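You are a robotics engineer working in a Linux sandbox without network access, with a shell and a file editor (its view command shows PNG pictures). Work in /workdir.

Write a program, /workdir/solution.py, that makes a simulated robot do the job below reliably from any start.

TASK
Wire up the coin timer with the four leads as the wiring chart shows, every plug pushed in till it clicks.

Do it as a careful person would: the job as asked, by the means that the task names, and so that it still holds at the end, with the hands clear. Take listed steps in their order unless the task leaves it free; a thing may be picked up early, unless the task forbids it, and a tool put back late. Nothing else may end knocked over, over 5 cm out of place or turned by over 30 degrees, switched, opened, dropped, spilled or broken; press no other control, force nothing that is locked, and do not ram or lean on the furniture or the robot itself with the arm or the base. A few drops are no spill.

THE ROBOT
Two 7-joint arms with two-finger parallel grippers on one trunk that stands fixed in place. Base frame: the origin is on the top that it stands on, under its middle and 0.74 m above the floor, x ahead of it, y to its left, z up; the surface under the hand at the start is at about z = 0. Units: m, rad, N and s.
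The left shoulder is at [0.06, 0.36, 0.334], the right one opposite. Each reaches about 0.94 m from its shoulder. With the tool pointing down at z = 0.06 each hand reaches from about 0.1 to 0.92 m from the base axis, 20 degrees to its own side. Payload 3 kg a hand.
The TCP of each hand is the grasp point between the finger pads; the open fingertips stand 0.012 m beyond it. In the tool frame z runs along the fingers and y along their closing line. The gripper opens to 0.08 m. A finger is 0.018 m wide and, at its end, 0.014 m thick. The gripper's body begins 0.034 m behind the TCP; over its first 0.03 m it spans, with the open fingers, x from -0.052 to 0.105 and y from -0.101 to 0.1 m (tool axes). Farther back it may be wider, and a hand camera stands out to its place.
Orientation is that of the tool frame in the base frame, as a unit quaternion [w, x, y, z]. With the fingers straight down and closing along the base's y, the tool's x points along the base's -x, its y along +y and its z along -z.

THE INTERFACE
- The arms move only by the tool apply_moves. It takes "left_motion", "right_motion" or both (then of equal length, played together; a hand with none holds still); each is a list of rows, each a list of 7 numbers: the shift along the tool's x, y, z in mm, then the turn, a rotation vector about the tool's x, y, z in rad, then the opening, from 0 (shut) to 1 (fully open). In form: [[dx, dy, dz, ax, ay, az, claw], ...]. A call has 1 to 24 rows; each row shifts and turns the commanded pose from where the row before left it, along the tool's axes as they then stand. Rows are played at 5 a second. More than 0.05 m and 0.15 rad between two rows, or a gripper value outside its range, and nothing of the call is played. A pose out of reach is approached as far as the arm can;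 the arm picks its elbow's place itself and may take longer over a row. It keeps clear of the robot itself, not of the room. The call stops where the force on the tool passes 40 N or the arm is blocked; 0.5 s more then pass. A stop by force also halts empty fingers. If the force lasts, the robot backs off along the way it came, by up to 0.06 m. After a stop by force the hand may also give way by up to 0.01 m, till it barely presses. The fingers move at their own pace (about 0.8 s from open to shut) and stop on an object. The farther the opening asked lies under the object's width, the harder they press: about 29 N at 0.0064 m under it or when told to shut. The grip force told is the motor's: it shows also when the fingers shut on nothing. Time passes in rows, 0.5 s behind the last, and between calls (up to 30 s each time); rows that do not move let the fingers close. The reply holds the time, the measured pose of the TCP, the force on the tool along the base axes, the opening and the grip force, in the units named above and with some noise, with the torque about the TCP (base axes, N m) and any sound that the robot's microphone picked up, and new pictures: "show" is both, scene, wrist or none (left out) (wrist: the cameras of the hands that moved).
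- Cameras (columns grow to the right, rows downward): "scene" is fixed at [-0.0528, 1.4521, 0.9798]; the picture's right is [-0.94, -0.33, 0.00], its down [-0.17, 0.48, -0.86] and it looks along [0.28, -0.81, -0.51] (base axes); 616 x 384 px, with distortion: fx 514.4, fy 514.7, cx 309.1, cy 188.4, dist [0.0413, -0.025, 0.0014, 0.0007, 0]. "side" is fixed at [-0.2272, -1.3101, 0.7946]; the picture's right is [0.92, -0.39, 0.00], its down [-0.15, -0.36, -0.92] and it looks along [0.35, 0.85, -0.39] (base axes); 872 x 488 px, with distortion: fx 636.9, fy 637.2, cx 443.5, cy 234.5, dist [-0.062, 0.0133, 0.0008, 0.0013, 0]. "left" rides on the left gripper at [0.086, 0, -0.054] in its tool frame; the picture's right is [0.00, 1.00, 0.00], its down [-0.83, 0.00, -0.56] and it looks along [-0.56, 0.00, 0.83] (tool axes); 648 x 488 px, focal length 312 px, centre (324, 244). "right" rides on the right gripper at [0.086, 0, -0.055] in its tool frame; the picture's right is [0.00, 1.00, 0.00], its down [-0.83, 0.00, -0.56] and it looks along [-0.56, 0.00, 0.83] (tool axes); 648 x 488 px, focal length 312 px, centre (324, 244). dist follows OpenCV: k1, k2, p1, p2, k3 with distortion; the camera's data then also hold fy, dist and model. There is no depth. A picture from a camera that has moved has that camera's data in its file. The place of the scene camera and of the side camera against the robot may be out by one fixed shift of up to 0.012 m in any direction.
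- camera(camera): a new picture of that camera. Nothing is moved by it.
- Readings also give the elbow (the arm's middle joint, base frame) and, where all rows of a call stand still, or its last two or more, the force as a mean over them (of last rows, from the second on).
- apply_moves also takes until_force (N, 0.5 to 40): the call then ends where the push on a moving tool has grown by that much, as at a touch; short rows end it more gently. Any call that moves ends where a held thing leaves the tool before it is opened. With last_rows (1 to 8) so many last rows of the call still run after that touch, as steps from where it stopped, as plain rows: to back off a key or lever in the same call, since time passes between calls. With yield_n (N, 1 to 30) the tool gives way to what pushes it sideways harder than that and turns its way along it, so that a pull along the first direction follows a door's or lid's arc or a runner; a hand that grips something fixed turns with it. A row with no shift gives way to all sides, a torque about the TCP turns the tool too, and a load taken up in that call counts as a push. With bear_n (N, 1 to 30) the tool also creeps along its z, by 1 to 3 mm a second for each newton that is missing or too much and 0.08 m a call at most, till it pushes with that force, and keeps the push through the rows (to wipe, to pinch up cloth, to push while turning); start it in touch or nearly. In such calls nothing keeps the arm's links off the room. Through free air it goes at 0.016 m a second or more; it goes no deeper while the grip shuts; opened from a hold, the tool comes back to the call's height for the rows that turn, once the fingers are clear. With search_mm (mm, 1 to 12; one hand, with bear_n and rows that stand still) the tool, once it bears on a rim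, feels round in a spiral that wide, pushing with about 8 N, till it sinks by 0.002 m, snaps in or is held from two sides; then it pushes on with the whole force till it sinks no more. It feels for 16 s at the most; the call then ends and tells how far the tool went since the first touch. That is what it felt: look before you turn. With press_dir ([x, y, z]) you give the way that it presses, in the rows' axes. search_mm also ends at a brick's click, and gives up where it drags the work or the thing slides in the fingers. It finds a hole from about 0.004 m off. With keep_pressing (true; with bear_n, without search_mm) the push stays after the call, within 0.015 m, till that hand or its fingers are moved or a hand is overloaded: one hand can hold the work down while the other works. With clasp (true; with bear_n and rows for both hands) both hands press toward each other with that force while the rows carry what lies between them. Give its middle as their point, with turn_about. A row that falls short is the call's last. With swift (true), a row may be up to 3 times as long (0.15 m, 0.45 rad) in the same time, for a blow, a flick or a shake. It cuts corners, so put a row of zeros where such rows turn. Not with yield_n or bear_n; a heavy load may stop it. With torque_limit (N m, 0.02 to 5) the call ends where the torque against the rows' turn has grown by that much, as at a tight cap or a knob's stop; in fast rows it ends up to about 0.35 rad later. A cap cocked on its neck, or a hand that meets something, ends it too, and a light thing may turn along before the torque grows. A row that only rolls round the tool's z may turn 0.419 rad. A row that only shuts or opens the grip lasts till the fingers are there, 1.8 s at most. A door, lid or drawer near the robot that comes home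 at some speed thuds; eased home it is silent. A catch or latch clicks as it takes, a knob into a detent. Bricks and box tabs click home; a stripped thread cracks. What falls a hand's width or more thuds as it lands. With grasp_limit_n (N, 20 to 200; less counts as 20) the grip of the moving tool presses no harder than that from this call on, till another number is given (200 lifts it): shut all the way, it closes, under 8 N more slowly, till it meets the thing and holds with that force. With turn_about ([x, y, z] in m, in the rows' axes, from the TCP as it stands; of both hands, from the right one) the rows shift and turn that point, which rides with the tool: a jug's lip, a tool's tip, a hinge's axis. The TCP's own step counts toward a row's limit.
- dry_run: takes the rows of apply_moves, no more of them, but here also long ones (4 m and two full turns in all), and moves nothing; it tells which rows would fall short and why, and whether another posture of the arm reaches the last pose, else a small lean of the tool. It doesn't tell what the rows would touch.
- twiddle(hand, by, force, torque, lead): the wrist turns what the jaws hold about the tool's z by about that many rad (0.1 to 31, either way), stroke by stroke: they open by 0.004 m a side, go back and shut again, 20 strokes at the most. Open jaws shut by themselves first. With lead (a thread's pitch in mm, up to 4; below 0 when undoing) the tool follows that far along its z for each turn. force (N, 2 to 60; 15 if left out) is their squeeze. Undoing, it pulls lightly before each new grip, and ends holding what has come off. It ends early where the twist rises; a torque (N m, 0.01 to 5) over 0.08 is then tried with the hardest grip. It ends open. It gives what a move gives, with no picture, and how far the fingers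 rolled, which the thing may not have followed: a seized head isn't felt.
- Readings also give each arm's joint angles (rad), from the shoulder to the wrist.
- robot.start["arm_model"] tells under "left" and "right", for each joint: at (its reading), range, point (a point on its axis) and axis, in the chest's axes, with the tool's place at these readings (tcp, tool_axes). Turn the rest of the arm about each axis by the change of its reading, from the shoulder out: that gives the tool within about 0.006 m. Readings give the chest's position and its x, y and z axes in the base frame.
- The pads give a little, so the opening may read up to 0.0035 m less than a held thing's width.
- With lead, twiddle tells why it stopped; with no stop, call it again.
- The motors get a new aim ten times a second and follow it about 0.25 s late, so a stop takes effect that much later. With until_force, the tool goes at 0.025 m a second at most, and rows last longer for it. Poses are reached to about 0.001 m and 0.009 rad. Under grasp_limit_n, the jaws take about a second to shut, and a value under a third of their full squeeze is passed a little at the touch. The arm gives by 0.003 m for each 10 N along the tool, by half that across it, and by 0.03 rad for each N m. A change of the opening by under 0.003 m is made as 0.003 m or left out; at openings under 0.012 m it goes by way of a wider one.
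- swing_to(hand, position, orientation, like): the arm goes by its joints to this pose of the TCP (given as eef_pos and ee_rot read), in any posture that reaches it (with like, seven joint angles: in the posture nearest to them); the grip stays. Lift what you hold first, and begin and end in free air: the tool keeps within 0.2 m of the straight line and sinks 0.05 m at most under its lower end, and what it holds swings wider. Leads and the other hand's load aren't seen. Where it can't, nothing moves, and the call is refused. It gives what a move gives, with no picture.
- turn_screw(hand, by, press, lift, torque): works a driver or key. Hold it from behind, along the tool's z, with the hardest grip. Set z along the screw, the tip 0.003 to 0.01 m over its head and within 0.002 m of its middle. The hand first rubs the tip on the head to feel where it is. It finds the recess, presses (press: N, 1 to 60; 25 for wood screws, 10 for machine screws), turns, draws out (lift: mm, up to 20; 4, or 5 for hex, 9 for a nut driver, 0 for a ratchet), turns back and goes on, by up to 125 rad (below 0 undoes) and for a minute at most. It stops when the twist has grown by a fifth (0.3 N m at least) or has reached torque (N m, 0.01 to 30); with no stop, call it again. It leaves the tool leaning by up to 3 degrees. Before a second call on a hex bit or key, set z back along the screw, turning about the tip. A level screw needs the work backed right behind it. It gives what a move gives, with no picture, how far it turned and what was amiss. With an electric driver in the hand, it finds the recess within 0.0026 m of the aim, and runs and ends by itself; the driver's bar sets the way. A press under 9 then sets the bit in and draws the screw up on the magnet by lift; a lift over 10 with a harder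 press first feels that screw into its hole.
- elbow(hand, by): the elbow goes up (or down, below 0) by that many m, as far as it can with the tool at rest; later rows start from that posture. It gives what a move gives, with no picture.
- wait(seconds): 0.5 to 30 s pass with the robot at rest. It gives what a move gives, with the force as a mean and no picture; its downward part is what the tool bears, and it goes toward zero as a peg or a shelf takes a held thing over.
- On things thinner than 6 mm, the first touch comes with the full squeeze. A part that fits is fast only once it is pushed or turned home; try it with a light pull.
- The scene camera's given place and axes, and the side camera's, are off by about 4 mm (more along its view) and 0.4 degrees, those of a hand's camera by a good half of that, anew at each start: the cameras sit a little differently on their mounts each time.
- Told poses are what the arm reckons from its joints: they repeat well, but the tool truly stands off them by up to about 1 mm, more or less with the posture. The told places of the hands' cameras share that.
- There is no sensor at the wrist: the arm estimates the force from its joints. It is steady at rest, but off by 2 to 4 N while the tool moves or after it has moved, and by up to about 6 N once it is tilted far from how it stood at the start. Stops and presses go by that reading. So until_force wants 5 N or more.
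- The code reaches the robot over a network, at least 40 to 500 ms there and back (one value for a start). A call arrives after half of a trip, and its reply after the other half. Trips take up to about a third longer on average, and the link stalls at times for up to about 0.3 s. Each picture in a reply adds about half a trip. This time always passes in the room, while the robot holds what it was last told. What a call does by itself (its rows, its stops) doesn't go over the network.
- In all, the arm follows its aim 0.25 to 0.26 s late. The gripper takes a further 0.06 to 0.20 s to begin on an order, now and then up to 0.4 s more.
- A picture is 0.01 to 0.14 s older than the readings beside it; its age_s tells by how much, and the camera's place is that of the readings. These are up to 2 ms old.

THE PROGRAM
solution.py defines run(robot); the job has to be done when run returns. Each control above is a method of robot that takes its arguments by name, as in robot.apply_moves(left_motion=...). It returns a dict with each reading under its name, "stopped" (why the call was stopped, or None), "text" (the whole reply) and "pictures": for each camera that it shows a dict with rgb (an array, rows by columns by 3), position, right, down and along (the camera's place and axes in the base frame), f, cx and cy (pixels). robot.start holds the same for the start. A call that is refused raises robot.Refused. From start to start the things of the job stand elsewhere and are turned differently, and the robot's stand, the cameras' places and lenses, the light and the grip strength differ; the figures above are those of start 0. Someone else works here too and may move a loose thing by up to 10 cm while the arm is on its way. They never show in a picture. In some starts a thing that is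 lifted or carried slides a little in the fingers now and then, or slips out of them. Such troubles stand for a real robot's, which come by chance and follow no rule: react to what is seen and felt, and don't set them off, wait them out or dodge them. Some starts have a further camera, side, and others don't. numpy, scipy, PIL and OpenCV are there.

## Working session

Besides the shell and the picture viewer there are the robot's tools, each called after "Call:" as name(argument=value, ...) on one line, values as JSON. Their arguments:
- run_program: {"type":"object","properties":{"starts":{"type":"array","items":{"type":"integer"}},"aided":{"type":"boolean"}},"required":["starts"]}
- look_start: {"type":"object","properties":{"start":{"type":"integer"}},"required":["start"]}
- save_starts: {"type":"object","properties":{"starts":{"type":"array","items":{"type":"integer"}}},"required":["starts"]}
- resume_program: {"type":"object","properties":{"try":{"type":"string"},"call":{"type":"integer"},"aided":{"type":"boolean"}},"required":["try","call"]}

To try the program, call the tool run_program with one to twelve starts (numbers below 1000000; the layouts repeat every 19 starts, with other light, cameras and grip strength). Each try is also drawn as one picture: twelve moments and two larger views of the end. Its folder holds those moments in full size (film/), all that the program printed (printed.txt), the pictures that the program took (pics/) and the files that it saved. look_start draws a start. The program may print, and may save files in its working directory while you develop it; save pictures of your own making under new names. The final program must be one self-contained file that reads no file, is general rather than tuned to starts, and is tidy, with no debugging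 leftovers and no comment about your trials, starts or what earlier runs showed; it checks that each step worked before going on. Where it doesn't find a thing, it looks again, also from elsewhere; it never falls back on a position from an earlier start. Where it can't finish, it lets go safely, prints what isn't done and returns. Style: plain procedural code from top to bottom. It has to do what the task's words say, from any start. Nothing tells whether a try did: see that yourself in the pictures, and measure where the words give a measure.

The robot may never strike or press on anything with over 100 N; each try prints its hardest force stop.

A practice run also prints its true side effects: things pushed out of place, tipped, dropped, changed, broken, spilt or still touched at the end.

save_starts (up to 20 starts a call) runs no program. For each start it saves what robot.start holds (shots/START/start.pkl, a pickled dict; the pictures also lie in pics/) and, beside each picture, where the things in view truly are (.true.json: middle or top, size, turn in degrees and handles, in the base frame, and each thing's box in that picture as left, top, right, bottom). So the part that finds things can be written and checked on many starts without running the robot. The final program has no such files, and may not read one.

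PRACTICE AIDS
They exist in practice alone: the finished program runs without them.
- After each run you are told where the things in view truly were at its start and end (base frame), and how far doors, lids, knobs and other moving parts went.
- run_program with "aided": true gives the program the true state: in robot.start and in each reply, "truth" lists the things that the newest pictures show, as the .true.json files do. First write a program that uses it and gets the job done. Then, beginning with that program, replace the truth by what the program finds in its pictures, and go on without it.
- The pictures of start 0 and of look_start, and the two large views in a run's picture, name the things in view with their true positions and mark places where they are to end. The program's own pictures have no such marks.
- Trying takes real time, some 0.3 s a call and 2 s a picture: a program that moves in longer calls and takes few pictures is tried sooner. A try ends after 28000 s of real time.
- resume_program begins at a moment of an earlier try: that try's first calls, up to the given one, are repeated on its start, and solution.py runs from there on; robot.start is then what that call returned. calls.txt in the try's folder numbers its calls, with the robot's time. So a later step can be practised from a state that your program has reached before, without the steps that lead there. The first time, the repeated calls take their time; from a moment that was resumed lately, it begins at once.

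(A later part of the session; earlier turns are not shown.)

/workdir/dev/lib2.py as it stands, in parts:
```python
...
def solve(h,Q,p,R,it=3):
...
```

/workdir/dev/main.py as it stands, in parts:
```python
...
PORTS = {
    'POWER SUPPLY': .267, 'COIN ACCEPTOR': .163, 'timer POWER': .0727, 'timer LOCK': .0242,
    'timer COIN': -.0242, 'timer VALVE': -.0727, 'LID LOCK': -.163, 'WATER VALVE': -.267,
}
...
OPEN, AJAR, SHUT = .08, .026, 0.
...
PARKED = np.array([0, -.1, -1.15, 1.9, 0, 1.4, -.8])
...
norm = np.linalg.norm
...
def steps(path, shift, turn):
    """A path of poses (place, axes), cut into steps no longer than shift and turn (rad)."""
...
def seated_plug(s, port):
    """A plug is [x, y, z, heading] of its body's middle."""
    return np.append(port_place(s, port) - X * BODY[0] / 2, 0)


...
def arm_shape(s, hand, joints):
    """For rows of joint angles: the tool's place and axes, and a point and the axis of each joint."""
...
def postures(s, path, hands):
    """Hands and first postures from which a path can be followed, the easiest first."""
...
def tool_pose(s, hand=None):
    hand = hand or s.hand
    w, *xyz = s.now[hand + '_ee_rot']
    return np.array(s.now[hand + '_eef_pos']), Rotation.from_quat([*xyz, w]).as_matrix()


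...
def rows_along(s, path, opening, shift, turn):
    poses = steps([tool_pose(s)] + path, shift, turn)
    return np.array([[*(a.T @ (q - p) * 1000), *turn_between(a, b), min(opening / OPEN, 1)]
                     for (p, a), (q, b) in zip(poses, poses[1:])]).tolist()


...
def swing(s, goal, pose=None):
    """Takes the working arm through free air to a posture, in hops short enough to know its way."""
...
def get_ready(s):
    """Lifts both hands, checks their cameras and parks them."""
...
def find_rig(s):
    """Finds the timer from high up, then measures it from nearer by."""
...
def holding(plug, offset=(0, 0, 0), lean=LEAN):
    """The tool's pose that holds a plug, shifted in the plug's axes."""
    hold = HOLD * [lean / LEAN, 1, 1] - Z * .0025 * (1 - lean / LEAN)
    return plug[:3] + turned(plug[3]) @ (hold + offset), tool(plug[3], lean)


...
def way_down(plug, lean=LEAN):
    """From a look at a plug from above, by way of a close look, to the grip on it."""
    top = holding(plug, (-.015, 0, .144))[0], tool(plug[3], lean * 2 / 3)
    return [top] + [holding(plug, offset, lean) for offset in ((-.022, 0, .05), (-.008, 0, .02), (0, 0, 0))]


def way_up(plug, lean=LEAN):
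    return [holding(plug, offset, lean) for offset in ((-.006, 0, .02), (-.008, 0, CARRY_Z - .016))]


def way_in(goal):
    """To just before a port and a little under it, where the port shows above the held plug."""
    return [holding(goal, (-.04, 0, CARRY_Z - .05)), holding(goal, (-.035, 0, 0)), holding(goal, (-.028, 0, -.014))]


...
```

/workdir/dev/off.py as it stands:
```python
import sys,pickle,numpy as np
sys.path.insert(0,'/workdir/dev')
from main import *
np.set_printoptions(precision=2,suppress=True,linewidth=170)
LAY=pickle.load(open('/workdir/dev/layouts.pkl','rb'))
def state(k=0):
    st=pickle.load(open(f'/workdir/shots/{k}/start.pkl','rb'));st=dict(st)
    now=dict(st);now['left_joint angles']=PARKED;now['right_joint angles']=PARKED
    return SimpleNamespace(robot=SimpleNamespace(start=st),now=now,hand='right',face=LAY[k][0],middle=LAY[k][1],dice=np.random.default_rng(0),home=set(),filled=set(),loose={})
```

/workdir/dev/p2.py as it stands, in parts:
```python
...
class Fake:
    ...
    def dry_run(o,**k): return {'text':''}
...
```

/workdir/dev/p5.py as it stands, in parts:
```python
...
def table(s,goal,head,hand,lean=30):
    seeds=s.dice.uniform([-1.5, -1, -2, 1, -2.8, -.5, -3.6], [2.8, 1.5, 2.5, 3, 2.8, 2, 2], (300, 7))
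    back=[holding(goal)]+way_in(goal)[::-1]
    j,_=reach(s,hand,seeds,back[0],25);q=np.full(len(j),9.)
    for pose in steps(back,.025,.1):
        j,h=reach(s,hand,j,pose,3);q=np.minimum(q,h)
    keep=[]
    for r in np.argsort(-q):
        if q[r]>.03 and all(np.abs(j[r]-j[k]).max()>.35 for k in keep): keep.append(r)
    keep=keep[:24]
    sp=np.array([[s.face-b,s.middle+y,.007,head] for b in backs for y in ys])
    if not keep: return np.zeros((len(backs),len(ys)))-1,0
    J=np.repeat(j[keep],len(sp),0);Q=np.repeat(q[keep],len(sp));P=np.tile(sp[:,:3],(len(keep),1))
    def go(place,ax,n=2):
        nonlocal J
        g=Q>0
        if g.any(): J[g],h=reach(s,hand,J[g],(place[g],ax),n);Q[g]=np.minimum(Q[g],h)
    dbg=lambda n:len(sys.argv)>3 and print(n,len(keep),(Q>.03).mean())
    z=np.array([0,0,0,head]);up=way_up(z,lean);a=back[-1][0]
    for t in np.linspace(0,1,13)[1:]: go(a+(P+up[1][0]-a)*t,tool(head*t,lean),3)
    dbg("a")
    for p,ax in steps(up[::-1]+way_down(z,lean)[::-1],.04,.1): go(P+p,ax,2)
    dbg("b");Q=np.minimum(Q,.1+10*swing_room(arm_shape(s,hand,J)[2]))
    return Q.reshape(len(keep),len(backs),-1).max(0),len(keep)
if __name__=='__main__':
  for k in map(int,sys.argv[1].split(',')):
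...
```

```bash
cd /workdir/dev; sed -i 's/go(P+p,ax,2)/go(P+p,ax,3)/' p5.py; export OMP_NUM_THREADS=1; (python p5.py 5,8 0,2,5,7 > /tmp/a.txt 2>&1 & python p5.py 0,17 0,2,5,7 > /tmp/b.txt 2>&1; wait); cat /tmp/a.txt /tmp/b.txt | sed 's/middle.*//'
```

```text
5 POWER SUPPLY 
lll.......llllLLLll..........  l.........LLLll..............  l.....lllll..................  
.............llllll..........  .............................  ........lll..................  
.............................  .............................  .........ll..................  
.............................  .............................  .............................  
.............................  .............................  .............................  
5 COIN ACCEPTOR 
l...RRRRRRRRRRRRRRRRRR.......  l..RRRRRRRBBBRRRRRRRr........  ..rRRRBBRRRRRRRRRRr..........  
....RRRRRRRRRRRRRRRRRR.......  ...RRRRRRRRRRRRRRRRR.........  ..RRRRRRRRRRRRRRRr...........  
....RRRrrllrr..lBRRRRR.......  ...RRRRRRRRRRRRRRRRr.........  ..RRRRRRRRRRRRRRrr...........  
.....rrr..ll.....rr..R.......  ...RRRRRRRRRrrrrRRR..........  ..RRRRRRRRRRRRRRr............  
.............................  ......rRRRRrrr..rR...........  .rRRRRRRRRRRRRRRr............  
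5 LID LOCK 
l........rrRRBBBBBBBBBBLBBB..  lll........rrLrRRRRBBBBBBBLL.  llllll....llLlllRRRRRRRBBBBBl  
...........rlBBBBRBBBBBBBBB..  .............rrrrRRBBBBBBBLL.  .llll.......lllllllRRRRBBBBBl  
............LLLLBRBR.BBBBRr..  ................rlBBLLBBBBLl.  ..............llLlllRRlLBBBBl  
.............LLLLBRr.LBlrr...  ................llLBLlLBBrrr.  ...............llllllllLLBBll  
.............LLLL.r....Rrr...  ................lLLL..Llrrrr.  .................lllllllLRlll  
5 WATER VALVE 
...........llllllLLLLLLBBBB..  ....................LLLLLLLL.  ............lllllllllllLLLLLl  
.................LLlLLLBBRB..  ....................lLLLLLLL.  ............lllllllllllLLLLLl  
.................Ll..LLlRRR..  .....................LLLLLLL.  ..l...........lllllllllLLLLLl  
.....................LlrRR...  ......................LLLlrr.  ................lllllllLLLLLl  
.......................rRR...  ......................ll.....  .................llllllllLlll  
8 POWER SUPPLY 
LLl.L.......ll.lllllll.......  LLl...........lll............  LLl.....LLlll................  
ll.Ll..........llllll........  L...........lllll............  l........lll.................  
..LLl...........lllll........  ..............lll............  ...........l.................  
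.Lll.............l...........  L............................  .............................  
.l...........................  l............................  .............................  
8 COIN ACCEPTOR 
LLl...RRRRRRRRRRRRRRRRRr.....  LLl..RRRRRRBBBBRRRRRRr.......  Lll.rRRRBBRRRRRRRRRr.........  
L.....RRRRRRrrRRRBLRRRRr.....  l....RRRRRRRRBBRRRRRRr.......  l...RRRRRRRRRRRRRRRr.........  
......RRRRRr....LLLlRRr......  .....RRRRRRRRRRRRRrRR........  ....RRRRRRRRRRRRRRRr.........  
.......rrrr.....ll.r.........  .....RRRRRRRRRlllrrr.........  ....RRRRRRRRRRRRRRRr.........  
.............................  ........rRRRRrrr..r..........  ....RRRRRRRRRRRRRRrr.........  
8 LID LOCK 
lll........rRRRBBBBBBBBBLBB..  lllll........rRRRRRRBBBBBLLL.  llllllll....llllllRRRRRBRBBBl  
ll...........rlBBBBRBBBLLBB..  ...............rrRrRBBBBBLLL.  ....l.........lllllllRRBRBBLl  
...............LLLBRBRBLLBR..  .................lrlLBLLLLLL.  ................llllllRRlLBLl  
...............LLLLBR..LlRR..  ...................LLBLlLLLl.  ..................llllllLLLLl  
...............LLLL.r....RR..  ..................lLLL..ll.r.  ...................lllllLLLll  
8 WATER VALVE 
.............llllllLLLLLLBB..  ......................LLLLLL.  ............lllllllllllllLLLl  
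...............lll.LLLLLLBB..  ......................lLLLLL.  ....l.........lllllllllllLLLl  
...................Ll.LLLBB..  .......................LLLLL.  ....l...........lllllllllLLLl  
.....................l.LLrr..  .......................lLLLl.  ..................llllllllLLl  
.........................rr..  ........................Ll...  ...................lllllllLll  
0 POWER SUPPLY 
..RRRRRRRRRRBBBRRRRRR........  .RRRRRRRRRRRRRRRRR...........  RRRRBBRRRRRRRRRRr............  
..RRRRRRRr.llRBRRRRR.........  .RRRRRRRRRRRRRRRRR...........  RRRRRRRRRRRRRRRr.............  
..RRRRRRr....lBRRRRR.........  .RRRRRRRRRRRlRRRR............  RRRRRRRRRRRRRRRr.............  
...rrrrr.......RR..r.........  .RRRRRRRrrlllrRR.............  RRRRRRRRRRRRrrRr.............  
................r............  ....rRRRrrrrrrrR.............  RRRRRRRRRRRrrRr..............  
0 COIN ACCEPTOR 
..rRRRRRRRBRBBBRRRRRR........  .RRRRRRRBBBRRRRRRRr..........  rRRRRRRRRRRRRRRrrr...........  
..rRRRRrRRRRlBRRRRRRR........  .rRRRRRRRBBRRRRRRR...........  RRRRRRRRRRRRRRRrrr...........  
..rrRRll.rrllLLRRRrR.........  .rRRRRRRRRRRRRRRR............  RRRRRRRRRRRRRRRrrrr..........  
...rrRr.....l..rR..r.........  .rrRRRRRrRRRlrRRR............  RRRRRRRRRRRRRRRrrrr..........  
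................R...r........  ....rRRRrRRRr.rR.............  rRRRRRRRRrrrrRRrrrr..........  
0 LID LOCK 
......rrRRRRRRRBBBBBBBBBLLl..  l..........lRRRRRRBBBBBBBBBB.  llll....ll...rrRRRRRRBBBBBBBl  
.........rrRRRRBBBBBBBBBRl...  .............rRRRRBBBBBBLBBB.  ...............rrRRRRBBBBBBLl  
.............lRBRRLLLBRRrr...  .............l.rRRlLBBBBLBBl.  .................rrRRBBBBBLLl  
...............RR..LLRRRR....  ...............lllllLBBllRRR.  ....................lRBBBlLLl  
................R....RRRR....  ..............llll..LlrrrrRR.  .....................lBRrl...  
0 WATER VALVE 
.............lllLLLLLLLBBLL..  ..................LLLLLLLBBB.  ...............llllllLLLLLLLl  
.................LLLLLLBLll..  ..................lLLLLLLBBL.  ...............llllllLLLLLLLl  
................LLLLLLlR..l..  ...................LLLLLlLLL.  ..............lllllllLLLLLLLl  
................Ll.lllr......  ....................LLlrrl.l.  ..............lllllllLLLLLLLl  
.............................  ....................Ll.....l.  ...............lllllllLllllll  
17 POWER SUPPLY 
rrRRRr....lllRRR.............  rRRRRRRrRRRRRRR..............  RRRRRRRRRRRRrr...............  
.rrrr........rR..............  rrRRRRRrrrrRRR...............  RRRRRRRRRRRRr................  
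..............R..............  ..rrrrrrrrrrrRrr.............  RRRRRRRrr.rRr................  
.............................  ....rrrrrrrrr................  ..rRRrrr....r................  
.............................  .....rrrr....................  ....rrrr.....................  
17 COIN ACCEPTOR 
.......rrrlLBRRR.............  l.rrRRRRRlRRRRR..............  RRRRRRRRRRRRrr...............  
...........lrrR..............  ........lllRRRR..............  rRRRRRRRRRRRr................  
..............R..............  ............rR...............  .rrrrrrr.r.Rr................  
.............................  .............r...............  ............r................  
.............................  .............................  .............................  
17 LID LOCK 
............rrLLlLLRBRR......  ..............rrlLLLLLLlRR...  ...............rrrllLLLLLLLBl  
.............rL..LlRRRR......  ...............r.lLLLlrrrRr..  ...................lLLLLLLlRl  
...................rRRR......  ..................LlrrrrrRr..  ...................ll.lrllllr  
....................Rr.......  ..................lr..rrrr...  ...................l......rrr  
.............................  .......................r.....  ...........................rr  
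17 WATER VALVE 
..............llLLLllll..ll..  .................LLLLLLLLLLL.  ...................lLLLLLLLLl  
..............l..Ll.......l..  ..................LLLl..lLLl.  ...................lLLLllLLLl  
.............................  ...................l.........  ...................lLl...llll  
.............................  .............................  ...................l.........  
.............................  .............................  ...................l.........  
```

```bash
cd /workdir/dev; grep -h '!dry' ../runs/01[345]*/log.txt | cut -c1-170 | head -12; cat > probe1.py <<'E'

import pickle as _pk
def swing_room(points): return np.ones(len(points))
def run(robot):
    s = SimpleNamespace(robot=robot, now=robot.start, hand='left', face=.3, middle=.1, home=set(), clicked=False, lifted=0,
                        camera_shift={'left': np.zeros(3), 'right': np.zeros(3)}, grey={'left': np.ones(3), 'right': np.ones(3)},
                        setbacks=dict.fromkeys(PORTS, 0), dice=np.random.default_rng(int(robot.start['left_eef_pos'][0]*1e4)))
    get_ready(s);find_rig(s);R=[];SW=[]
    class W:
        start=robot.start;Refused=robot.Refused
        def __getattr__(o,n): return getattr(robot,n)
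        def swing_to(o,**k):
            j=list(s.now[k['hand']+'_joint angles'])
            try: r=robot.swing_to(**k)
            except robot.Refused as e: SW.append((k['hand'],j,k['like'],None,str(e)));raise
            SW.append((k['hand'],j,k['like'],list(r[k['hand']+'_joint angles']),r['stopped']));return r
    s.robot=W()
    for hand in (s.hand,'left' if s.hand=='right' else 'right'):
        if hand!=s.hand:
            if not any(swing(s,PARKED) for _ in range(4)): break
            s.hand=hand
        for fam in (0,1):
            sign=1 if hand=='left' else -1
            for y in np.linspace(-.33,.1,12) if fam==0 else np.linspace(-.05,.45,12):
                for _ in range(4):
                    plug=np.array([s.face-s.dice.choice([.05,.075,.1,.125,.15]),sign*y,.007,s.dice.uniform(-35,35)])
                    if plug[1]<s.middle-.27: break
                    c=[p for h,p in postures(s,way_down(plug)[:1],[hand]) if (abs(p[4])>1.2)==fam]
                    if not c or not swing(s,c[s.dice.integers(min(len(c),4))],way_down(plug)[0]): continue
                    for port in PORTS:
                        g=seated_plug(s,port);path=way_down(plug)[1:]+way_up(plug)+way_in(g)+[holding(g)]
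                        cuts = (rows_along(s, path, AJAR, shift, 5 * shift) for shift in (.04, .07, .12, 1))
                        rows = next(rows for rows in cuts if len(rows) <= 24)
                        R.append((hand,list(s.now[hand+'_joint angles']),tool_pose(s),plug,port,rows,robot.dry_run(**{hand+'_motion':rows})['text']))
                    break
                _pk.dump(dict(R=R,SW=SW,face=s.face,middle=s.middle,start={k:v for k,v in robot.start.items() if k in('arm_model','chest axes','chest position')}),open('probe.pkl','wb'))
E
cat main.py probe1.py > ../solution.py
```

```text
 381 #156   !dry rt: row 6 (row 6: the arm would meet the robot's body; short by 0.017 m and 0.0 rad; another posture of t
 382 #158   !dry rt: row 6 (row 6: the arm would meet the robot's body; short by 0.017 m and 0.0 rad; another posture of t
 394 #165   !dry rt: row 6 (row 6: the arm would meet the robot's body; short by 0.017 m and 0.0 rad; another posture of t
 396 #167   !dry rt: row 6 (row 6: the arm would meet the robot's body; short by 0.017 m and 0.0 rad; another posture of t
 408 #174   !dry rt: row 6 (row 6: the arm would meet the robot's body; short by 0.018 m and 0.0 rad; another posture of t
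 410 #176   !dry rt: row 6 (row 6: the arm would meet the robot's body; short by 0.017 m and 0.0 rad; another posture of t
 412 #178   !dry rt: row 6, 7, 8, 9 (row 6: the arm would meet the robot's body; short by 0.017 m and 0.0 rad; another pos
 414 #180   !dry rt: row 6 (row 6: the arm would meet the robot's body; short by 0.017 m and 0.0 rad; another posture of t
 415 #182   !dry rt: row 6 (row 6: the arm would meet the robot's body; short by 0.017 m and 0.0 rad; another posture of t
 417 #184   !dry rt: row 6 (row 6: the arm would meet the robot's body; short by 0.017 m and 0.0 rad; another posture of t
 419 #186   !dry rt: row 6, 7, 8, 9 (row 6: the arm would meet the robot's body; short by 0.017 m and 0.0 rad; another pos
 441 #203   !dry t: row 14, 15 (row 14: the arm would meet the robot's body; short by 0.01 m and 0.0 rad; another posture 
```

Call:
run_program(starts=[5,17])

```text
start 5: the program ran to its end; ended at 222 s after 366 calls; force stops 0; side effects: none; picture: runs/016_start5/film.png
truly, at the start (base frame, m): green lead middle [0.236, 0.408, 0.004]; green plug middle [0.339, 0.48, 0.007], turned -84.0 degrees; green plug middle [0.352, 0.361, 0.007], turned -82.0 degrees; red lead middle [0.27, 0.309, 0.004]; red plug middle [0.393, 0.317, 0.007], turned -116.0 degrees; red plug middle [0.343, 0.207, 0.007], turned -116.0 degrees; blue lead middle [0.288, 0.232, 0.003]; blue plug middle [0.412, 0.224, 0.007], turned -123.0 degrees; blue plug middle [0.347, 0.123, 0.007], turned -123.0 degrees; yellow lead middle [0.265, -0.077, 0.003]; yellow plug middle [0.311, 0.04, 0.007], turned -50.0 degrees; yellow plug middle [0.388, -0.052, 0.007], turned -50.0 degrees; wiring chart middle [0.629, 0.153, 0.163], turned -89.0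 degrees; tall bamboo middle [0.365, -0.28, 0.099], turned -55.0 degrees
truly, at the end (base frame, m): green lead middle [0.236, 0.408, 0.004]; green plug middle [0.339, 0.48, 0.007], turned -84.0 degrees; green plug middle [0.352, 0.361, 0.007], turned -82.0 degrees; red lead middle [0.27, 0.309, 0.004]; red plug middle [0.393, 0.317, 0.007], turned -116.0 degrees; red plug middle [0.343, 0.207, 0.007], turned -116.0 degrees; blue lead middle [0.288, 0.232, 0.003]; blue plug middle [0.412, 0.224, 0.007], turned -123.0 degrees; blue plug middle [0.347, 0.123, 0.007], turned -123.0 degrees; yellow lead middle [0.265, -0.077, 0.003]; yellow plug middle [0.311, 0.04, 0.007], turned -50.0 degrees; yellow plug middle [0.388, -0.052, 0.007], turned -50.0 degrees; pine sprig middle [0.368, -0.714, 0.07], turned -90.0 degrees; chestnut jelly bar middle [0.29, 0.79, 0.012], turned -95.0 degrees; sprig stand middle [0.33, -0.75, 0.014], turned -90.0 degrees; wiring chart middle [0.629, 0.153, 0.163], turned -89.0 degrees

start 17: the program ran to its end; ended at 316 s after 428 calls; force stops 0; side effects: none; picture: runs/016_start17/film.png
truly, at the start (base frame, m): green lead middle [0.141, 0.167, 0.004]; green plug middle [0.232, 0.251, 0.007], turned -75.0 degrees; green plug middle [0.264, 0.136, 0.007], turned -78.0 degrees; red lead middle [0.222, 0.106, 0.004]; red plug middle [0.337, 0.182, 0.007], turned -80.0 degrees; red plug middle [0.32, 0.062, 0.007], turned -76.0 degrees; blue lead middle [0.19, 0.006, 0.004]; blue plug middle [0.313, -0.006, 0.007], turned -126.0 degrees; blue plug middle [0.246, -0.105, 0.007], turned -126.0 degrees; yellow lead middle [0.181, -0.18, 0.003]; yellow plug middle [0.306, -0.199, 0.007], turned -127.0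 degrees; yellow plug middle [0.234, -0.295, 0.007], turned -127.0 degrees; wiring chart middle [0.595, 0.107, 0.163], turned -89.0 degrees; desk bell middle [0.84, -0.11, 0.031], turned -90.0 degrees; tall bamboo middle [0.315, -0.38, 0.099], turned -55.0 degrees
truly, at the end (base frame, m): green lead middle [0.141, 0.167, 0.004]; green plug middle [0.232, 0.251, 0.007], turned -75.0 degrees; green plug middle [0.264, 0.136, 0.007], turned -78.0 degrees; red lead middle [0.222, 0.106, 0.004]; red plug middle [0.337, 0.182, 0.007], turned -80.0 degrees; red plug middle [0.32, 0.062, 0.007], turned -76.0 degrees; blue lead middle [0.19, 0.006, 0.004]; blue plug middle [0.313, -0.006, 0.007], turned -126.0 degrees; blue plug middle [0.246, -0.105, 0.007], turned -126.0 degrees; yellow lead middle [0.181, -0.18, 0.003]; yellow plug middle [0.306, -0.199, 0.007], turned -127.0 degrees; yellow plug middle [0.234, -0.295, 0.007], turned -127.0 degrees; pine sprig middle [0.318, -0.814, 0.07], turned -90.0 degrees; sprig stand middle [0.28, -0.85, 0.014], turned -90.0 degrees; ornament base middle [0.29, -0.65, 0.034], turned -90.0 degrees; ornament leaflet middle [0.509, -0.65, 0.133], turned -90.0 degrees
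```

```bash
cd /workdir/dev; cat > p6.py <<'E'
from off import *
import re,collections
def load():
    for d in('016_start5','016_start17'):
        D=pickle.load(open(f'/workdir/runs/{d}/probe.pkl','rb'));s=SimpleNamespace(robot=SimpleNamespace(start=D['start']),face=D['face'],middle=D['middle']);yield D,s
def poses(pose,rows):
    p,a=pose;o=[]
    for r in np.array(rows): p=p+a@r[:3]/1000;a=a@Rotation.from_rotvec(r[3:6]).as_matrix();o.append((p,a))
    return o
if __name__=='__main__':
  C=collections.Counter()
  for D,s in load():
    print(len(D['R']),len(D['SW']),sum(x[3] is None for x in D['SW']))
    for hand,j,pose,plug,port,rows,text in D['R']:
        m=re.search(r'\(row (\d+): (.*?);',text);C[re.sub(r'[\d.]+(?= rad| m)','#',m.group(2)) if m else text[:60]]+=1
  for k,v in C.most_common(): print(v,k)
  print([r[-1] for r in D['R'] if 'short' in r[-1]][3])
E
python p6.py
```

```text
256 96 7
296 118 7
313 every row is in reach
122 the arm would meet the robot's body
22 joint 4, 6 at its end (1 is at the shoulder)
16 the arm would meet the other arm
15 joint 5 at its end (1 is at the shoulder)
12 joint 3, 4 at its end (1 is at the shoulder)
11 joint 7 at its end (1 is at the shoulder)
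9 joint 5, 6 at its end (1 is at the shoulder)
8 the arm can't take that pose from this posture
8 joint 4 at its end (1 is at the shoulder)
6 joint 3, 4, 6 at its end (1 is at the shoulder)
5 joint 1, 2 at its end (1 is at the shoulder)
2 the arm is stretched
2 joint 2 at its end (1 is at the shoulder)
1 joint 3, 6 at its end (1 is at the shoulder)
right hand would fall short: row 1, 2, 3 (row 1: the arm would meet the other arm; short by 0.022 m and 0.035 rad; another posture of the arm reaches the last pose)
```

```bash
cd /workdir/dev; cat > p7.py <<'E'
from p6 import *
def ik(s,hand,joints,pose,rounds):
    low, high = np.array(s.robot.start['arm_model'][hand]['range']).T
    free=np.ones_like(joints)
    for _ in range(rounds):
        place, axes, points, spins = arm_shape(s, hand, joints)
        miss = np.c_[pose[0] - place, Rotation.from_matrix(pose[1] @ axes.transpose(0, 2, 1)).as_rotvec()]
        effect = np.concatenate([np.cross(spins, place[:, None] - points), spins], 2)*free[...,None]
        square = effect.transpose(0, 2, 1) @ effect + 1e-5 * np.eye(6)
        step = (effect @ np.linalg.solve(square, miss[..., None]))[..., 0]
        want=joints + step * .4 / np.maximum(np.abs(step).max(1, keepdims=True), .4)
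        joints = np.clip(want, low, high);free=free*(want==joints)
    return joints,norm(miss,axis=1),points,np.minimum(joints-low,high-joints)
O=[]
for D,s in load():
    for hand,j,pose,plug,port,rows,text in D['R']:
        m=re.search(r'\(row (\d+): (.*?);',text);n=int(m.group(1)) if m else len(rows);J=np.array([j]);T=[];last=pose
        for k,p in enumerate(poses(pose,rows)[:n]):
            for q in steps([last,p],.025,.1)[1:]: J,miss,pts,sp=ik(s,hand,J,q,5)
            last=p;T.append((J[0],miss[0],pts[0],sp[0],p))
        O.append(dict(hand=hand,why=m.group(2) if m else '',T=T,text=text,port=port,plug=plug,face=s.face,middle=s.middle))
pickle.dump(O,open('p7.pkl','wb'))
ok=[o for o in O if not o['why']]
print('ok: min spare',np.percentile([min(t[3].min() for t in o['T']) for o in ok],[1,5,10,20,30,50]),'max miss',np.percentile([max(t[1] for t in o['T']) for o in ok],[50,80,90,95,99]))
print(collections.Counter(int(np.min([t[3] for t in o['T']],0).argmin())+1 for o in ok if min(t[3].min() for t in o['T'])<.03))
for w in sorted({o['why'] for o in O}):
    if w: print(w[:25],'|',' '.join('%d:%.2f/%.3f'%(o['T'][-1][3].argmin()+1,o['T'][-1][3].min(),o['T'][-1][1]) for o in O if o['why']==w)[:200])
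E
python p7.py
```

```text
ok: min spare [0.   0.   0.   0.   0.   0.07] max miss [0.   0.   0.   0.13 0.15]
Counter({7: 99, 6: 15, 1: 10, 4: 10, 5: 6, 2: 2, 3: 1})
joint 1, 2 at its end (1  | 1:0.00/0.027 1:0.00/0.045 7:0.00/0.000 7:0.00/0.000 7:0.00/0.000
joint 2 at its end (1 is  | 2:0.07/0.009 2:0.06/0.016
joint 3, 4 at its end (1  | 4:0.10/0.000 3:0.00/0.019 3:0.00/0.006 3:0.00/0.006 3:0.00/0.006 3:0.00/0.006 3:0.00/0.006 3:0.00/0.006 3:0.00/0.006 3:0.00/0.006 4:0.00/0.013 4:0.00/0.014
joint 3, 4, 6 at its end  | 4:0.00/0.001 4:0.00/0.033 4:0.17/0.000 3:0.00/0.017 4:0.00/0.008 4:0.00/0.005
joint 3, 6 at its end (1  | 2:0.62/0.000
joint 4 at its end (1 is  | 4:0.00/0.038 4:0.00/0.038 4:0.00/0.038 4:0.00/0.038 4:0.00/0.038 4:0.00/0.038 4:0.00/0.038 4:0.00/0.038
joint 4, 6 at its end (1  | 4:0.00/0.003 4:0.00/0.017 4:0.00/0.007 4:0.00/0.018 4:0.00/0.007 4:0.00/0.021 4:0.00/0.006 4:0.00/0.007 4:0.00/0.032 4:0.00/0.007 4:0.20/0.000 4:0.10/0.000 4:0.07/0.000 4:0.09/0.000 4:0.00/0.015 4:0.0
joint 5 at its end (1 is  | 5:0.00/0.004 5:0.00/0.004 5:0.00/0.004 5:0.00/0.004 5:0.00/0.004 5:0.00/0.004 5:0.00/0.004 5:0.00/0.012 5:0.00/0.030 5:0.00/0.068 5:0.00/0.045 5:0.00/0.038 5:0.00/0.031 5:0.00/0.000 5:0.00/0.000
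joint 5, 6 at its end (1  | 1:0.79/0.000 5:0.00/0.011 5:0.00/0.011 7:0.74/0.000 7:0.71/0.000 5:0.00/0.036 5:0.00/0.017 5:0.00/0.007 5:0.00/0.025
joint 7 at its end (1 is  | 7:0.00/0.000 7:0.00/0.000 7:0.00/0.000 7:0.00/0.000 7:0.00/0.000 7:0.00/0.000 7:0.00/0.000 7:0.00/0.000 7:0.00/0.000 7:0.00/0.000 7:0.00/0.000
the arm can't take that p | 4:0.00/0.042 4:0.00/0.042 4:0.00/0.042 4:0.00/0.042 4:0.00/0.042 4:0.00/0.042 4:0.00/0.042 4:0.00/0.042
the arm is stretched | 4:0.00/0.014 2:0.28/0.003
the arm would meet the ot | 7:0.16/0.000 7:0.16/0.000 7:0.16/0.000 7:0.16/0.000 7:0.16/0.000 7:0.16/0.000 7:0.16/0.000 7:0.16/0.000 7:0.33/0.000 7:0.33/0.000 7:0.33/0.000 7:0.33/0.000 7:0.33/0.000 7:0.33/0.000 7:0.33/0.000 7:0.3
the arm would meet the ro | 2:0.30/0.004 2:0.26/0.004 2:0.21/0.010 2:0.30/0.000 2:0.17/0.004 2:0.26/0.000 2:0.20/0.003 3:0.13/0.000 6:0.21/0.000 6:0.11/0.000 6:0.11/0.000 6:0.11/0.000 4:0.24/0.000 6:0.15/0.000 4:0.23/0.000 6:0.1
```

```bash
cd /workdir/dev; cat > p8.py <<'E'
from p6 import *
O=pickle.load(open('p7.pkl','rb'))
def links(p): return np.concatenate([np.linspace(p[1],p[3],6),np.linspace(p[3],p[4],9),np.linspace(p[4],p[6],3)])
bad=[o for o in O if 'body' in o['why']]
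B=np.array([links(o['T'][-1][2])*[1,1 if o['hand']=='left' else -1,1] for o in bad])
G=np.array([links(t[2])*[1,1 if o['hand']=='left' else -1,1] for o in O for t in (o['T'][:-1] if o['why'] else o['T']) if t[1]<.002])
print(len(B),len(G))
seen=set()
for o,b in zip(bad,B):
    k=np.hypot(b[:,0]-.03,b[:,1]).argmin();key=tuple((b[k]*50).round())
    if key in seen: continue
    seen.add(key);sh=re.search(r'short by ([\d.]+) m and ([\d.]+)',o['text'])
    print(o['hand'][0],len(o['T']),k,(b[k]*100).round().astype(int),'tcp',(o['T'][-1][4][0]*100).round().astype(int),o['T'][-1][0].round(1),sh.groups(),re.search('short: (.*?) \(',o['text']).group(1)[:30])
E
python p8.py
```

```text
122 6094
r 13 5 [16  6 26] tcp [38 41  4] [ 1.3  1.4 -0.2  0.6 -0.3  1.   1.5] ('0.008', '0.0') row 13, 14
r 17 5 [15  5 30] tcp [38 41  4] [ 1.4  1.5 -0.4  0.4 -0.1  1.1  1.4] ('0.013', '0.0') row 17, 18
r 10 7 [ 5 15 54] tcp [31  0  8] [-1.1 -0.5  2.2  2.8 -0.1 -0.4  0.9] ('0.037', '0.035') row 10, 11, 12, 13, 14, 15, 16
r 9 5 [ 4 16 59] tcp [30 -3  8] [-1.1 -0.5  2.2  2.9 -0.1 -0.5  0.8] ('0.01', '0.017') row 9, 10, 11, 12, 13, 14, 15,
r 14 5 [11 13 56] tcp [ 41 -13   5] [-1.5 -0.6  2.3  2.8 -0.1 -0.4  1. ] ('0.007', '0.0') row 14
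r 20 14 [33 -2 26] tcp [38 41  5] [ 2.9 -1.7 -1.7  2.1 -2.3  1.6  1.8] ('0.01', '0.0') row 20, 22
r 23 5 [ 9  4 29] tcp [38 41  4] [-1.6 -1.6  2.   0.6  0.7  1.1  1.2] ('0.016', '0.0') row 23, 24
l 14 17 [31 19 17] tcp [36 18  8] [ 1.9 -0.8 -1.8  2.9 -2.3  0.8  1.9] ('0.022', '0.017') row 14, 18, 19, 20
l 14 17 [31 20 17] tcp [36 19  8] [ 1.9 -0.8 -1.7  2.9 -2.2  0.8  2. ] ('0.029', '0.035') row 14, 16, 17
l 14 17 [32 18 17] tcp [37 18  8] [ 2.  -0.8 -1.7  2.9 -2.2  0.9  2. ] ('0.011', '0.017') row 14, 15
l 15 0 [ 6 36 33] tcp [36 30  8] [ 1.4 -0.7 -1.8  3.  -2.4  0.6  1.8] ('0.026', '0.017') row 15, 16, 17, 18
l 12 5 [18 29 63] tcp [37 29  8] [ 0.7  0.2 -0.4  3.   0.  -0.6  0.2] ('0.005', '0.0') row 12, 13, 14, 15
l 10 17 [25 27 17] tcp [30 25  8] [ 1.4 -0.2 -1.2  3.  -2.9  0.3 -3.6] ('0.032', '0.07') row 10, 11, 12, 13, 14, 15, 16
l 14 7 [ 4  5 44] tcp [37 -2  8] [ 2.1  1.1 -1.3  2.1 -1.9 -0.6 -3.1] ('0.029', '0.07') row 14
l 15 8 [ 7  4 42] tcp [35 -6  8] [ 2.1  1.1 -1.3  2.1 -1.9 -0.6 -3.1] ('0.034', '0.052') row 15
l 12 5 [ 3  9 51] tcp [37 37  8] [ 2.   0.9 -1.3  3.   2.4  0.6 -1.4] ('0.037', '0.087') row 12, 13
l 11 5 [ 5 11 54] tcp [37 37  8] [ 1.9  0.8 -1.3  2.9  2.5  0.6 -1.5] ('0.037', '0.105') row 11, 12
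r 18 5 [12 20 61] tcp [ 32 -19   8] [-1.8 -0.3  2.9  3.   0.7 -0.6  0.4] ('0.036', '0.017') row 18, 19
r 15 5 [-2 15 57] tcp [ 31 -15   8] [ 2.3  0.7 -1.4  3.  -0.6 -0.3  1.8] ('0.011', '0.017') row 15, 16, 17
r 9 17 [26 10 17] tcp [ 31 -10   8] [-0.8  1.   1.4  2.9 -2.1  1.1  2.1] ('0.008', '0.052') row 9, 10
r 9 17 [25 11 17] tcp [ 30 -10   8] [-0.9  0.9  1.4  2.9 -2.2  1.   2. ] ('0.021', '0.052') row 9, 10, 11, 12, 13
r 10 7 [ 4 15 54] tcp [32 -3  8] [-1.  -0.6  2.1  2.8 -0.2 -0.3  1.1] ('0.028', '0.017') row 10, 11, 12, 13, 14, 15, 16
r 10 9 [ 7 14 46] tcp [32 -3  8] [-0.9 -0.6  2.   2.8 -0.  -0.1  1.3] ('0.036', '0.157') row 10, 11, 12, 13
r 14 17 [27 19 17] tcp [ 32 -19   8] [-1.3  1.   1.4  3.  -2.3  1.1  1.9] ('0.024', '0.052') row 14, 15
r 4 14 [ 6  7 19] tcp [22 -5  4] [-0.4 -0.9  2.2  2.7  2.5  0.3 -1.1] ('0.01', '0.0') row 4, 5, 15, 16, 17, 18
r 12 5 [ 2 12 55] tcp [ 32 -23   8] [ 2.1  0.8 -1.4  3.  -0.8 -0.6  1.6] ('0.007', '0.017') row 12
r 11 9 [ 4 15 44] tcp [ 32 -23   8] [ 2.4  0.7 -1.2  2.9  2.5  0.2 -1.1] ('0.004', '0.0') row 11
r 1 14 [11 16 29] tcp [ 23 -23  11] [-0.1 -0.4  1.5  3.   2.5 -0.  -1.2] ('0.021', '0.035') row 1, 2, 3, 4, 5, 6, 7, 8, 9,
r 1 14 [12 16 31] tcp [ 24 -23  13] [ 0.2 -0.3  1.1  3.   2.5 -0.1 -1.3] ('0.004', '0.0') row 1, 2, 3, 4, 5, 12, 15, 16,
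l 16 5 [-3 10 52] tcp [32 19  8] [ 2.2  0.9 -1.4  3.  -0.9 -0.6  2. ] ('0.036', '0.052') row 16, 17, 18, 19
l 15 5 [-1 13 56] tcp [32 16  8] [ 2.2  0.7 -1.4  3.  -0.7 -0.4  1.7] ('0.013', '0.017') row 15, 16
l 14 5 [-4 12 53] tcp [32 17  8] [ 2.3  0.9 -1.4  3.  -0.9 -0.5  1.9] ('0.029', '0.035') row 14, 15
l 13 5 [-3 12 54] tcp [31 17  8] [ 2.3  0.8 -1.4  3.  -0.8 -0.5  1.9] ('0.019', '0.035') row 13, 14
l 11 17 [22 14 17] tcp [27 13  8] [-1.   1.3  1.4  3.  -2.3  1.5  2. ] ('0.027', '0.017') row 11, 12, 13, 14, 15, 16
l 11 17 [24 14 17] tcp [29 13  8] [-1.1  1.5  1.3  3.  -2.3  1.6  1.9] ('0.011', '0.017') row 11, 12, 13
l 13 17 [25 17 17] tcp [30 15  8] [-1.1  0.7  1.5  3.  -2.2  0.8  2.1] ('0.017', '0.035') row 13, 14, 15, 16, 17
l 10 17 [20 10 17] tcp [25  8  8] [-0.8  1.   1.4  3.  -2.2  1.2  2. ] ('0.03', '0.052') row 10, 12, 13, 14, 15, 16
l 10 17 [21  9 17] tcp [26  7  8] [-0.7  1.1  1.4  2.9 -2.1  1.2  2. ] ('0.016', '0.035') row 10, 13, 14
l 4 11 [ 5  5 33] tcp [24  9  4] [-0.9 -0.7  2.4  2.5  2.9 -0.1 -1.3] ('0.022', '0.0') row 4, 5, 11, 12, 13, 14
l 13 8 [ 4  4 42] tcp [32 -3  8] [ 2.2  1.1 -1.3  2.2 -2.  -0.6 -2.9] ('0.036', '0.07') row 13
l 13 9 [ 6  3 40] tcp [30 -5  8] [ 2.3  1.1 -1.3  2.2 -1.9 -0.6 -3. ] ('0.025', '0.035') row 13, 16
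l 13 9 [ 5  5 40] tcp [28 -4  8] [ 2.3  1.1 -1.3  2.3 -1.8 -0.6 -3.2] ('0.012', '0.017') row 13, 16, 17, 18, 19, 20
l 1 11 [11 22 46] tcp [21 18 13] [-0.  -0.5  1.   3.  -2.5 -0.2 -3. ] ('0.026', '0.052') row 1, 2, 3, 4, 5
l 10 10 [ 3 17 39] tcp [28 26  8] [-0.6 -0.7  2.   3.   2.5  0.2 -0.8] ('0.03', '0.087') row 10, 11, 12
l 2 10 [ 5 18 42] tcp [28 26 10] [-0.6 -0.5  1.9  3.   2.2  0.  -0.6] ('0.025', '0.052') row 2, 3, 4, 5
l 2 7 [ 2 20 57] tcp [28 31 10] [-0.7 -0.5  1.6  3.   2.7  0.1 -1.5] ('0.033', '0.052') row 2, 3, 4, 5, 6, 7, 8, 9, 10
l 1 9 [ 8 22 51] tcp [28 31 11] [-0.5 -0.4  1.4  3.   2.6  0.  -1.5] ('0.018', '0.035') row 1, 2, 3, 4, 5, 6, 7, 8, 9,
l 2 5 [ 9 30 65] tcp [31 40 10] [-0.9 -0.2  1.   3.   2.8  0.2 -2.5] ('0.004', '0.0') row 2, 3, 4, 5
l 2 5 [12 23 63] tcp [31 40  7] [-1.4 -0.4  1.7  3.   2.9  0.4 -2.3] ('0.034', '0.07') row 2, 3, 4, 5, 6, 7, 8, 9, 10
l 2 5 [10 27 65] tcp [29 44 10] [-1.1 -0.3  1.1  3.   2.9  0.2 -2.3] ('0.021', '0.035') row 2, 3, 4, 5
l 1 5 [ 8 28 65] tcp [29 44 11] [-0.9 -0.3  0.9  3.   2.7  0.1 -2.2] ('0.004', '0.0') row 1, 2, 3, 4, 5, 6, 7, 8, 9,/workdir/dev/p8.py:13: SyntaxWarning: invalid escape sequence '\('
  print(o['hand'][0],len(o['T']),k,(b[k]*100).round().astype(int),'tcp',(o['T'][-1][4][0]*100).round().astype(int),o['T'][-1][0].round(1),sh.groups(),re.search('short: (.*?) \(',o['text']).group(1)[:30])
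```

```bash
cd /workdir/dev; cat > p9.py <<'E'
from p6 import *
O=pickle.load(open('p7.pkl','rb'))
def links(p): return np.concatenate([np.linspace(p[1],p[3],6),np.linspace(p[3],p[4],9),np.linspace(p[4],p[6],3)])
T=[(o['hand'],t) for o in O for t in (o['T'][:-1] if o['why'] else o['T']) if t[1]<.002]
G=np.array([links(t[2])*[1,1 if h=='left' else -1,1] for h,t in T]);J=np.array([t[0] for h,t in T])
P=G.reshape(-1,3);P=P[np.abs(P[:,1])<.09]
print('ok rows: least x of links within |y|<.09 by z',[(round(z,2),np.percentile(P[(P[:,2]>z)&(P[:,2]<z+.05),0],[0,1]).round(2).tolist()) for z in np.arange(.15,.65,.05).tolist()])
print('J4 ok',np.histogram(J[:,3],[2.7,2.75,2.8,2.85,2.9,2.95,3,3.05])[0])
B=np.array([o['T'][-1][0] for o in O if 'body' in o['why'] or '4' in o['why'][:12] or "can't" in o['why']]);print('J4 bad',np.histogram(B[:,3],[2.7,2.75,2.8,2.85,2.9,2.95,3,3.05])[0])
for D,s in load():
    d=[]
    for hand,j,like,got,msg in D['SW']:
        q=np.array([like]);p=arm_shape(s,hand,q)[2]
        if got is None: print('refused',hand[0],q[0].round(1),'room %.3f'%swing_room(p)[0],'from',np.round(j,1),msg[:30])
        else: d.append((swing_room(p)[0],like[3],np.abs(np.array(got)-like).max()))
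    d=np.array(d);print('accepted room',np.sort(d[:,0])[:8],'J4',np.sort(d[:,1])[-8:],'dev',np.sort(d[:,2])[-5:])
for o in O:
    if 'other arm' in o['why'] and o['port']=='timer LOCK': print('other',o['hand'],o['T'][-1][0].round(1),(o['T'][-1][2][[3,4,6]]*100).round().astype(int).tolist(),o['T'][-1][4][0])
E
python p9.py
```

```text
Traceback (most recent call last):
  File "/workdir/dev/p9.py", line 7, in <module>
    print('ok rows: least x of links within |y|<.09 by z',[(round(z,2),np.percentile(P[(P[:,2]>z)&(P[:,2]<z+.05),0],[0,1]).round(2).tolist()) for z in np.arange(.15,.65,.05).tolist()])
                                                                       ~~~~~~~~~~~~~^^^^^^^^^^^^^^^^^^^^^^^^^^^^^^^^^^^^^^
IndexError: index -1 is out of bounds for axis 0 with size 0
```

```bash
cd /workdir/dev; sed -i 's/np.percentile(P\[(P\[:,2\]>z)&(P\[:,2\]<z+.05),0\],\[0,1\])/np.percentile(np.r_[1,P[(P[:,2]>z)\&(P[:,2]<z+.05),0]],[0,1])/' p9.py; python p9.py
```

```text
ok rows: least x of links within |y|<.09 by z [(0.15, [0.08, 0.11]), (0.2, [0.02, 0.07]), (0.25, [0.03, 0.05]), (0.3, [-0.06, -0.02]), (0.35, [-0.11, -0.08]), (0.4, [-0.11, -0.07]), (0.45, [-0.07, -0.04]), (0.5, [-0.01, 0.0]), (0.55, [1.0, 1.0]), (0.6, [1.0, 1.0])]
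J4 ok [382 401 285 250 195 177  81]
J4 bad [ 0  4  6 13  6 30 88]
refused r [ 1.8  0.8 -0.6  1.6  0.3  0.6  0.7] room -0.066 from [ 1.3  0.5 -0.2  1.9 -0.1  0.7  1. ] it found no way there; nothing
refused r [ 1.9  0.8 -0.7  1.8  0.4  0.6  0.5] room -0.088 from [ 1.3  0.5 -0.2  1.9 -0.1  0.7  1. ] it found no way there; nothing
refused r [ 1.5  0.9 -0.4  1.2 -0.1  1.2  1.8] room -0.064 from [ 1.3  0.5 -0.2  1.9 -0.1  0.7  1. ] it found no way there; nothing
refused r [ 1.5  0.7 -0.3  1.6 -0.2  0.9  1.6] room -0.026 from [ 1.1  0.8  0.2  1.4 -0.8  1.   1.7] it found no way there; nothing
refused r [-1.3 -0.8  2.4  1.6  0.2  0.8  1.3] room -0.074 from [-0.5 -0.3  1.7  1.5 -0.1  0.9  1.4] it found no way there; nothing
refused r [-1.3 -0.8  2.4  1.7  0.3  0.7  1. ] room -0.074 from [-0.5 -0.3  1.7  1.5 -0.1  0.9  1.4] it found no way there; nothing
refused l [-0.5 -1.5  1.6  2.9  1.5  1.1  0.3] room -0.036 from [-0.4 -1.2  1.3  2.9  0.6  0.8 -0.4] it found no way there; nothing
accepted room [-0.09 -0.07 -0.06 -0.06 -0.06 -0.05 -0.05 -0.05] J4 [2.88 2.88 2.88 2.9  2.91 2.92 2.94 2.94] dev [0.14 0.18 0.19 0.22 0.47]
refused r [ 1.3  0.8  0.1  1.4 -0.5  1.   1.8] room -0.025 from [ 1.   0.3  0.2  2.  -0.4  0.8  1.6] it found no way there; nothing
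refused r [-1.4 -0.8  2.5  1.4  0.1  1.1  1.8] room -0.079 from [-0.7 -0.6  1.7  1.7  0.1  1.1  1.8] it found no way there; nothing
refused r [ 1.9  0.8 -0.7  1.6  0.1  0.9  1.5] room -0.087 from [1.  0.3 0.1 1.7 0.1 0.9 1.6] it found no way there; nothing
refused r [ 1.6  0.5 -0.3  1.8  0.2  0.8  1.3] room -0.012 from [1.  0.3 0.1 1.7 0.1 0.9 1.6] it found no way there; nothing
refused r [-1.2 -0.7  2.4  1.8  0.1  0.8  1.5] room -0.072 from [-0.7 -0.4  1.8  1.8  0.2  0.9  1.5] it found no way there; nothing
refused r [ 1.6  0.5 -0.4  1.9 -0.2  0.8  1.7] room -0.037 from [ 1.2  0.5  0.1  1.8 -0.5  0.8  1.8] it found no way there; nothing
refused l [-1.3  0.4  2.2  2.9 -1.3  0.5  1.7] room 0.049 from [-0.6  1.1  1.7  2.8 -1.7  1.2  1.8] it found no way there; nothing
accepted room [-0.1  -0.09 -0.09 -0.09 -0.09 -0.08 -0.08 -0.08] J4 [2.93 2.93 2.93 2.94 2.95 2.95 2.96 2.97] dev [0.15 0.16 0.68 0.76 1.47]
other right [ 1.3  0.6  0.   1.8 -0.6  0.8  1.9] [[12, -13, 56], [19, 18, 33], [22, 26, 22]] [0.26 0.26 0.13]
other left [-0.8 -0.7  2.2  2.2  0.2  0.7  1.7] [[-5, 13, 54], [13, -11, 29], [20, -17, 19]] [ 0.24 -0.15  0.1 ]
```

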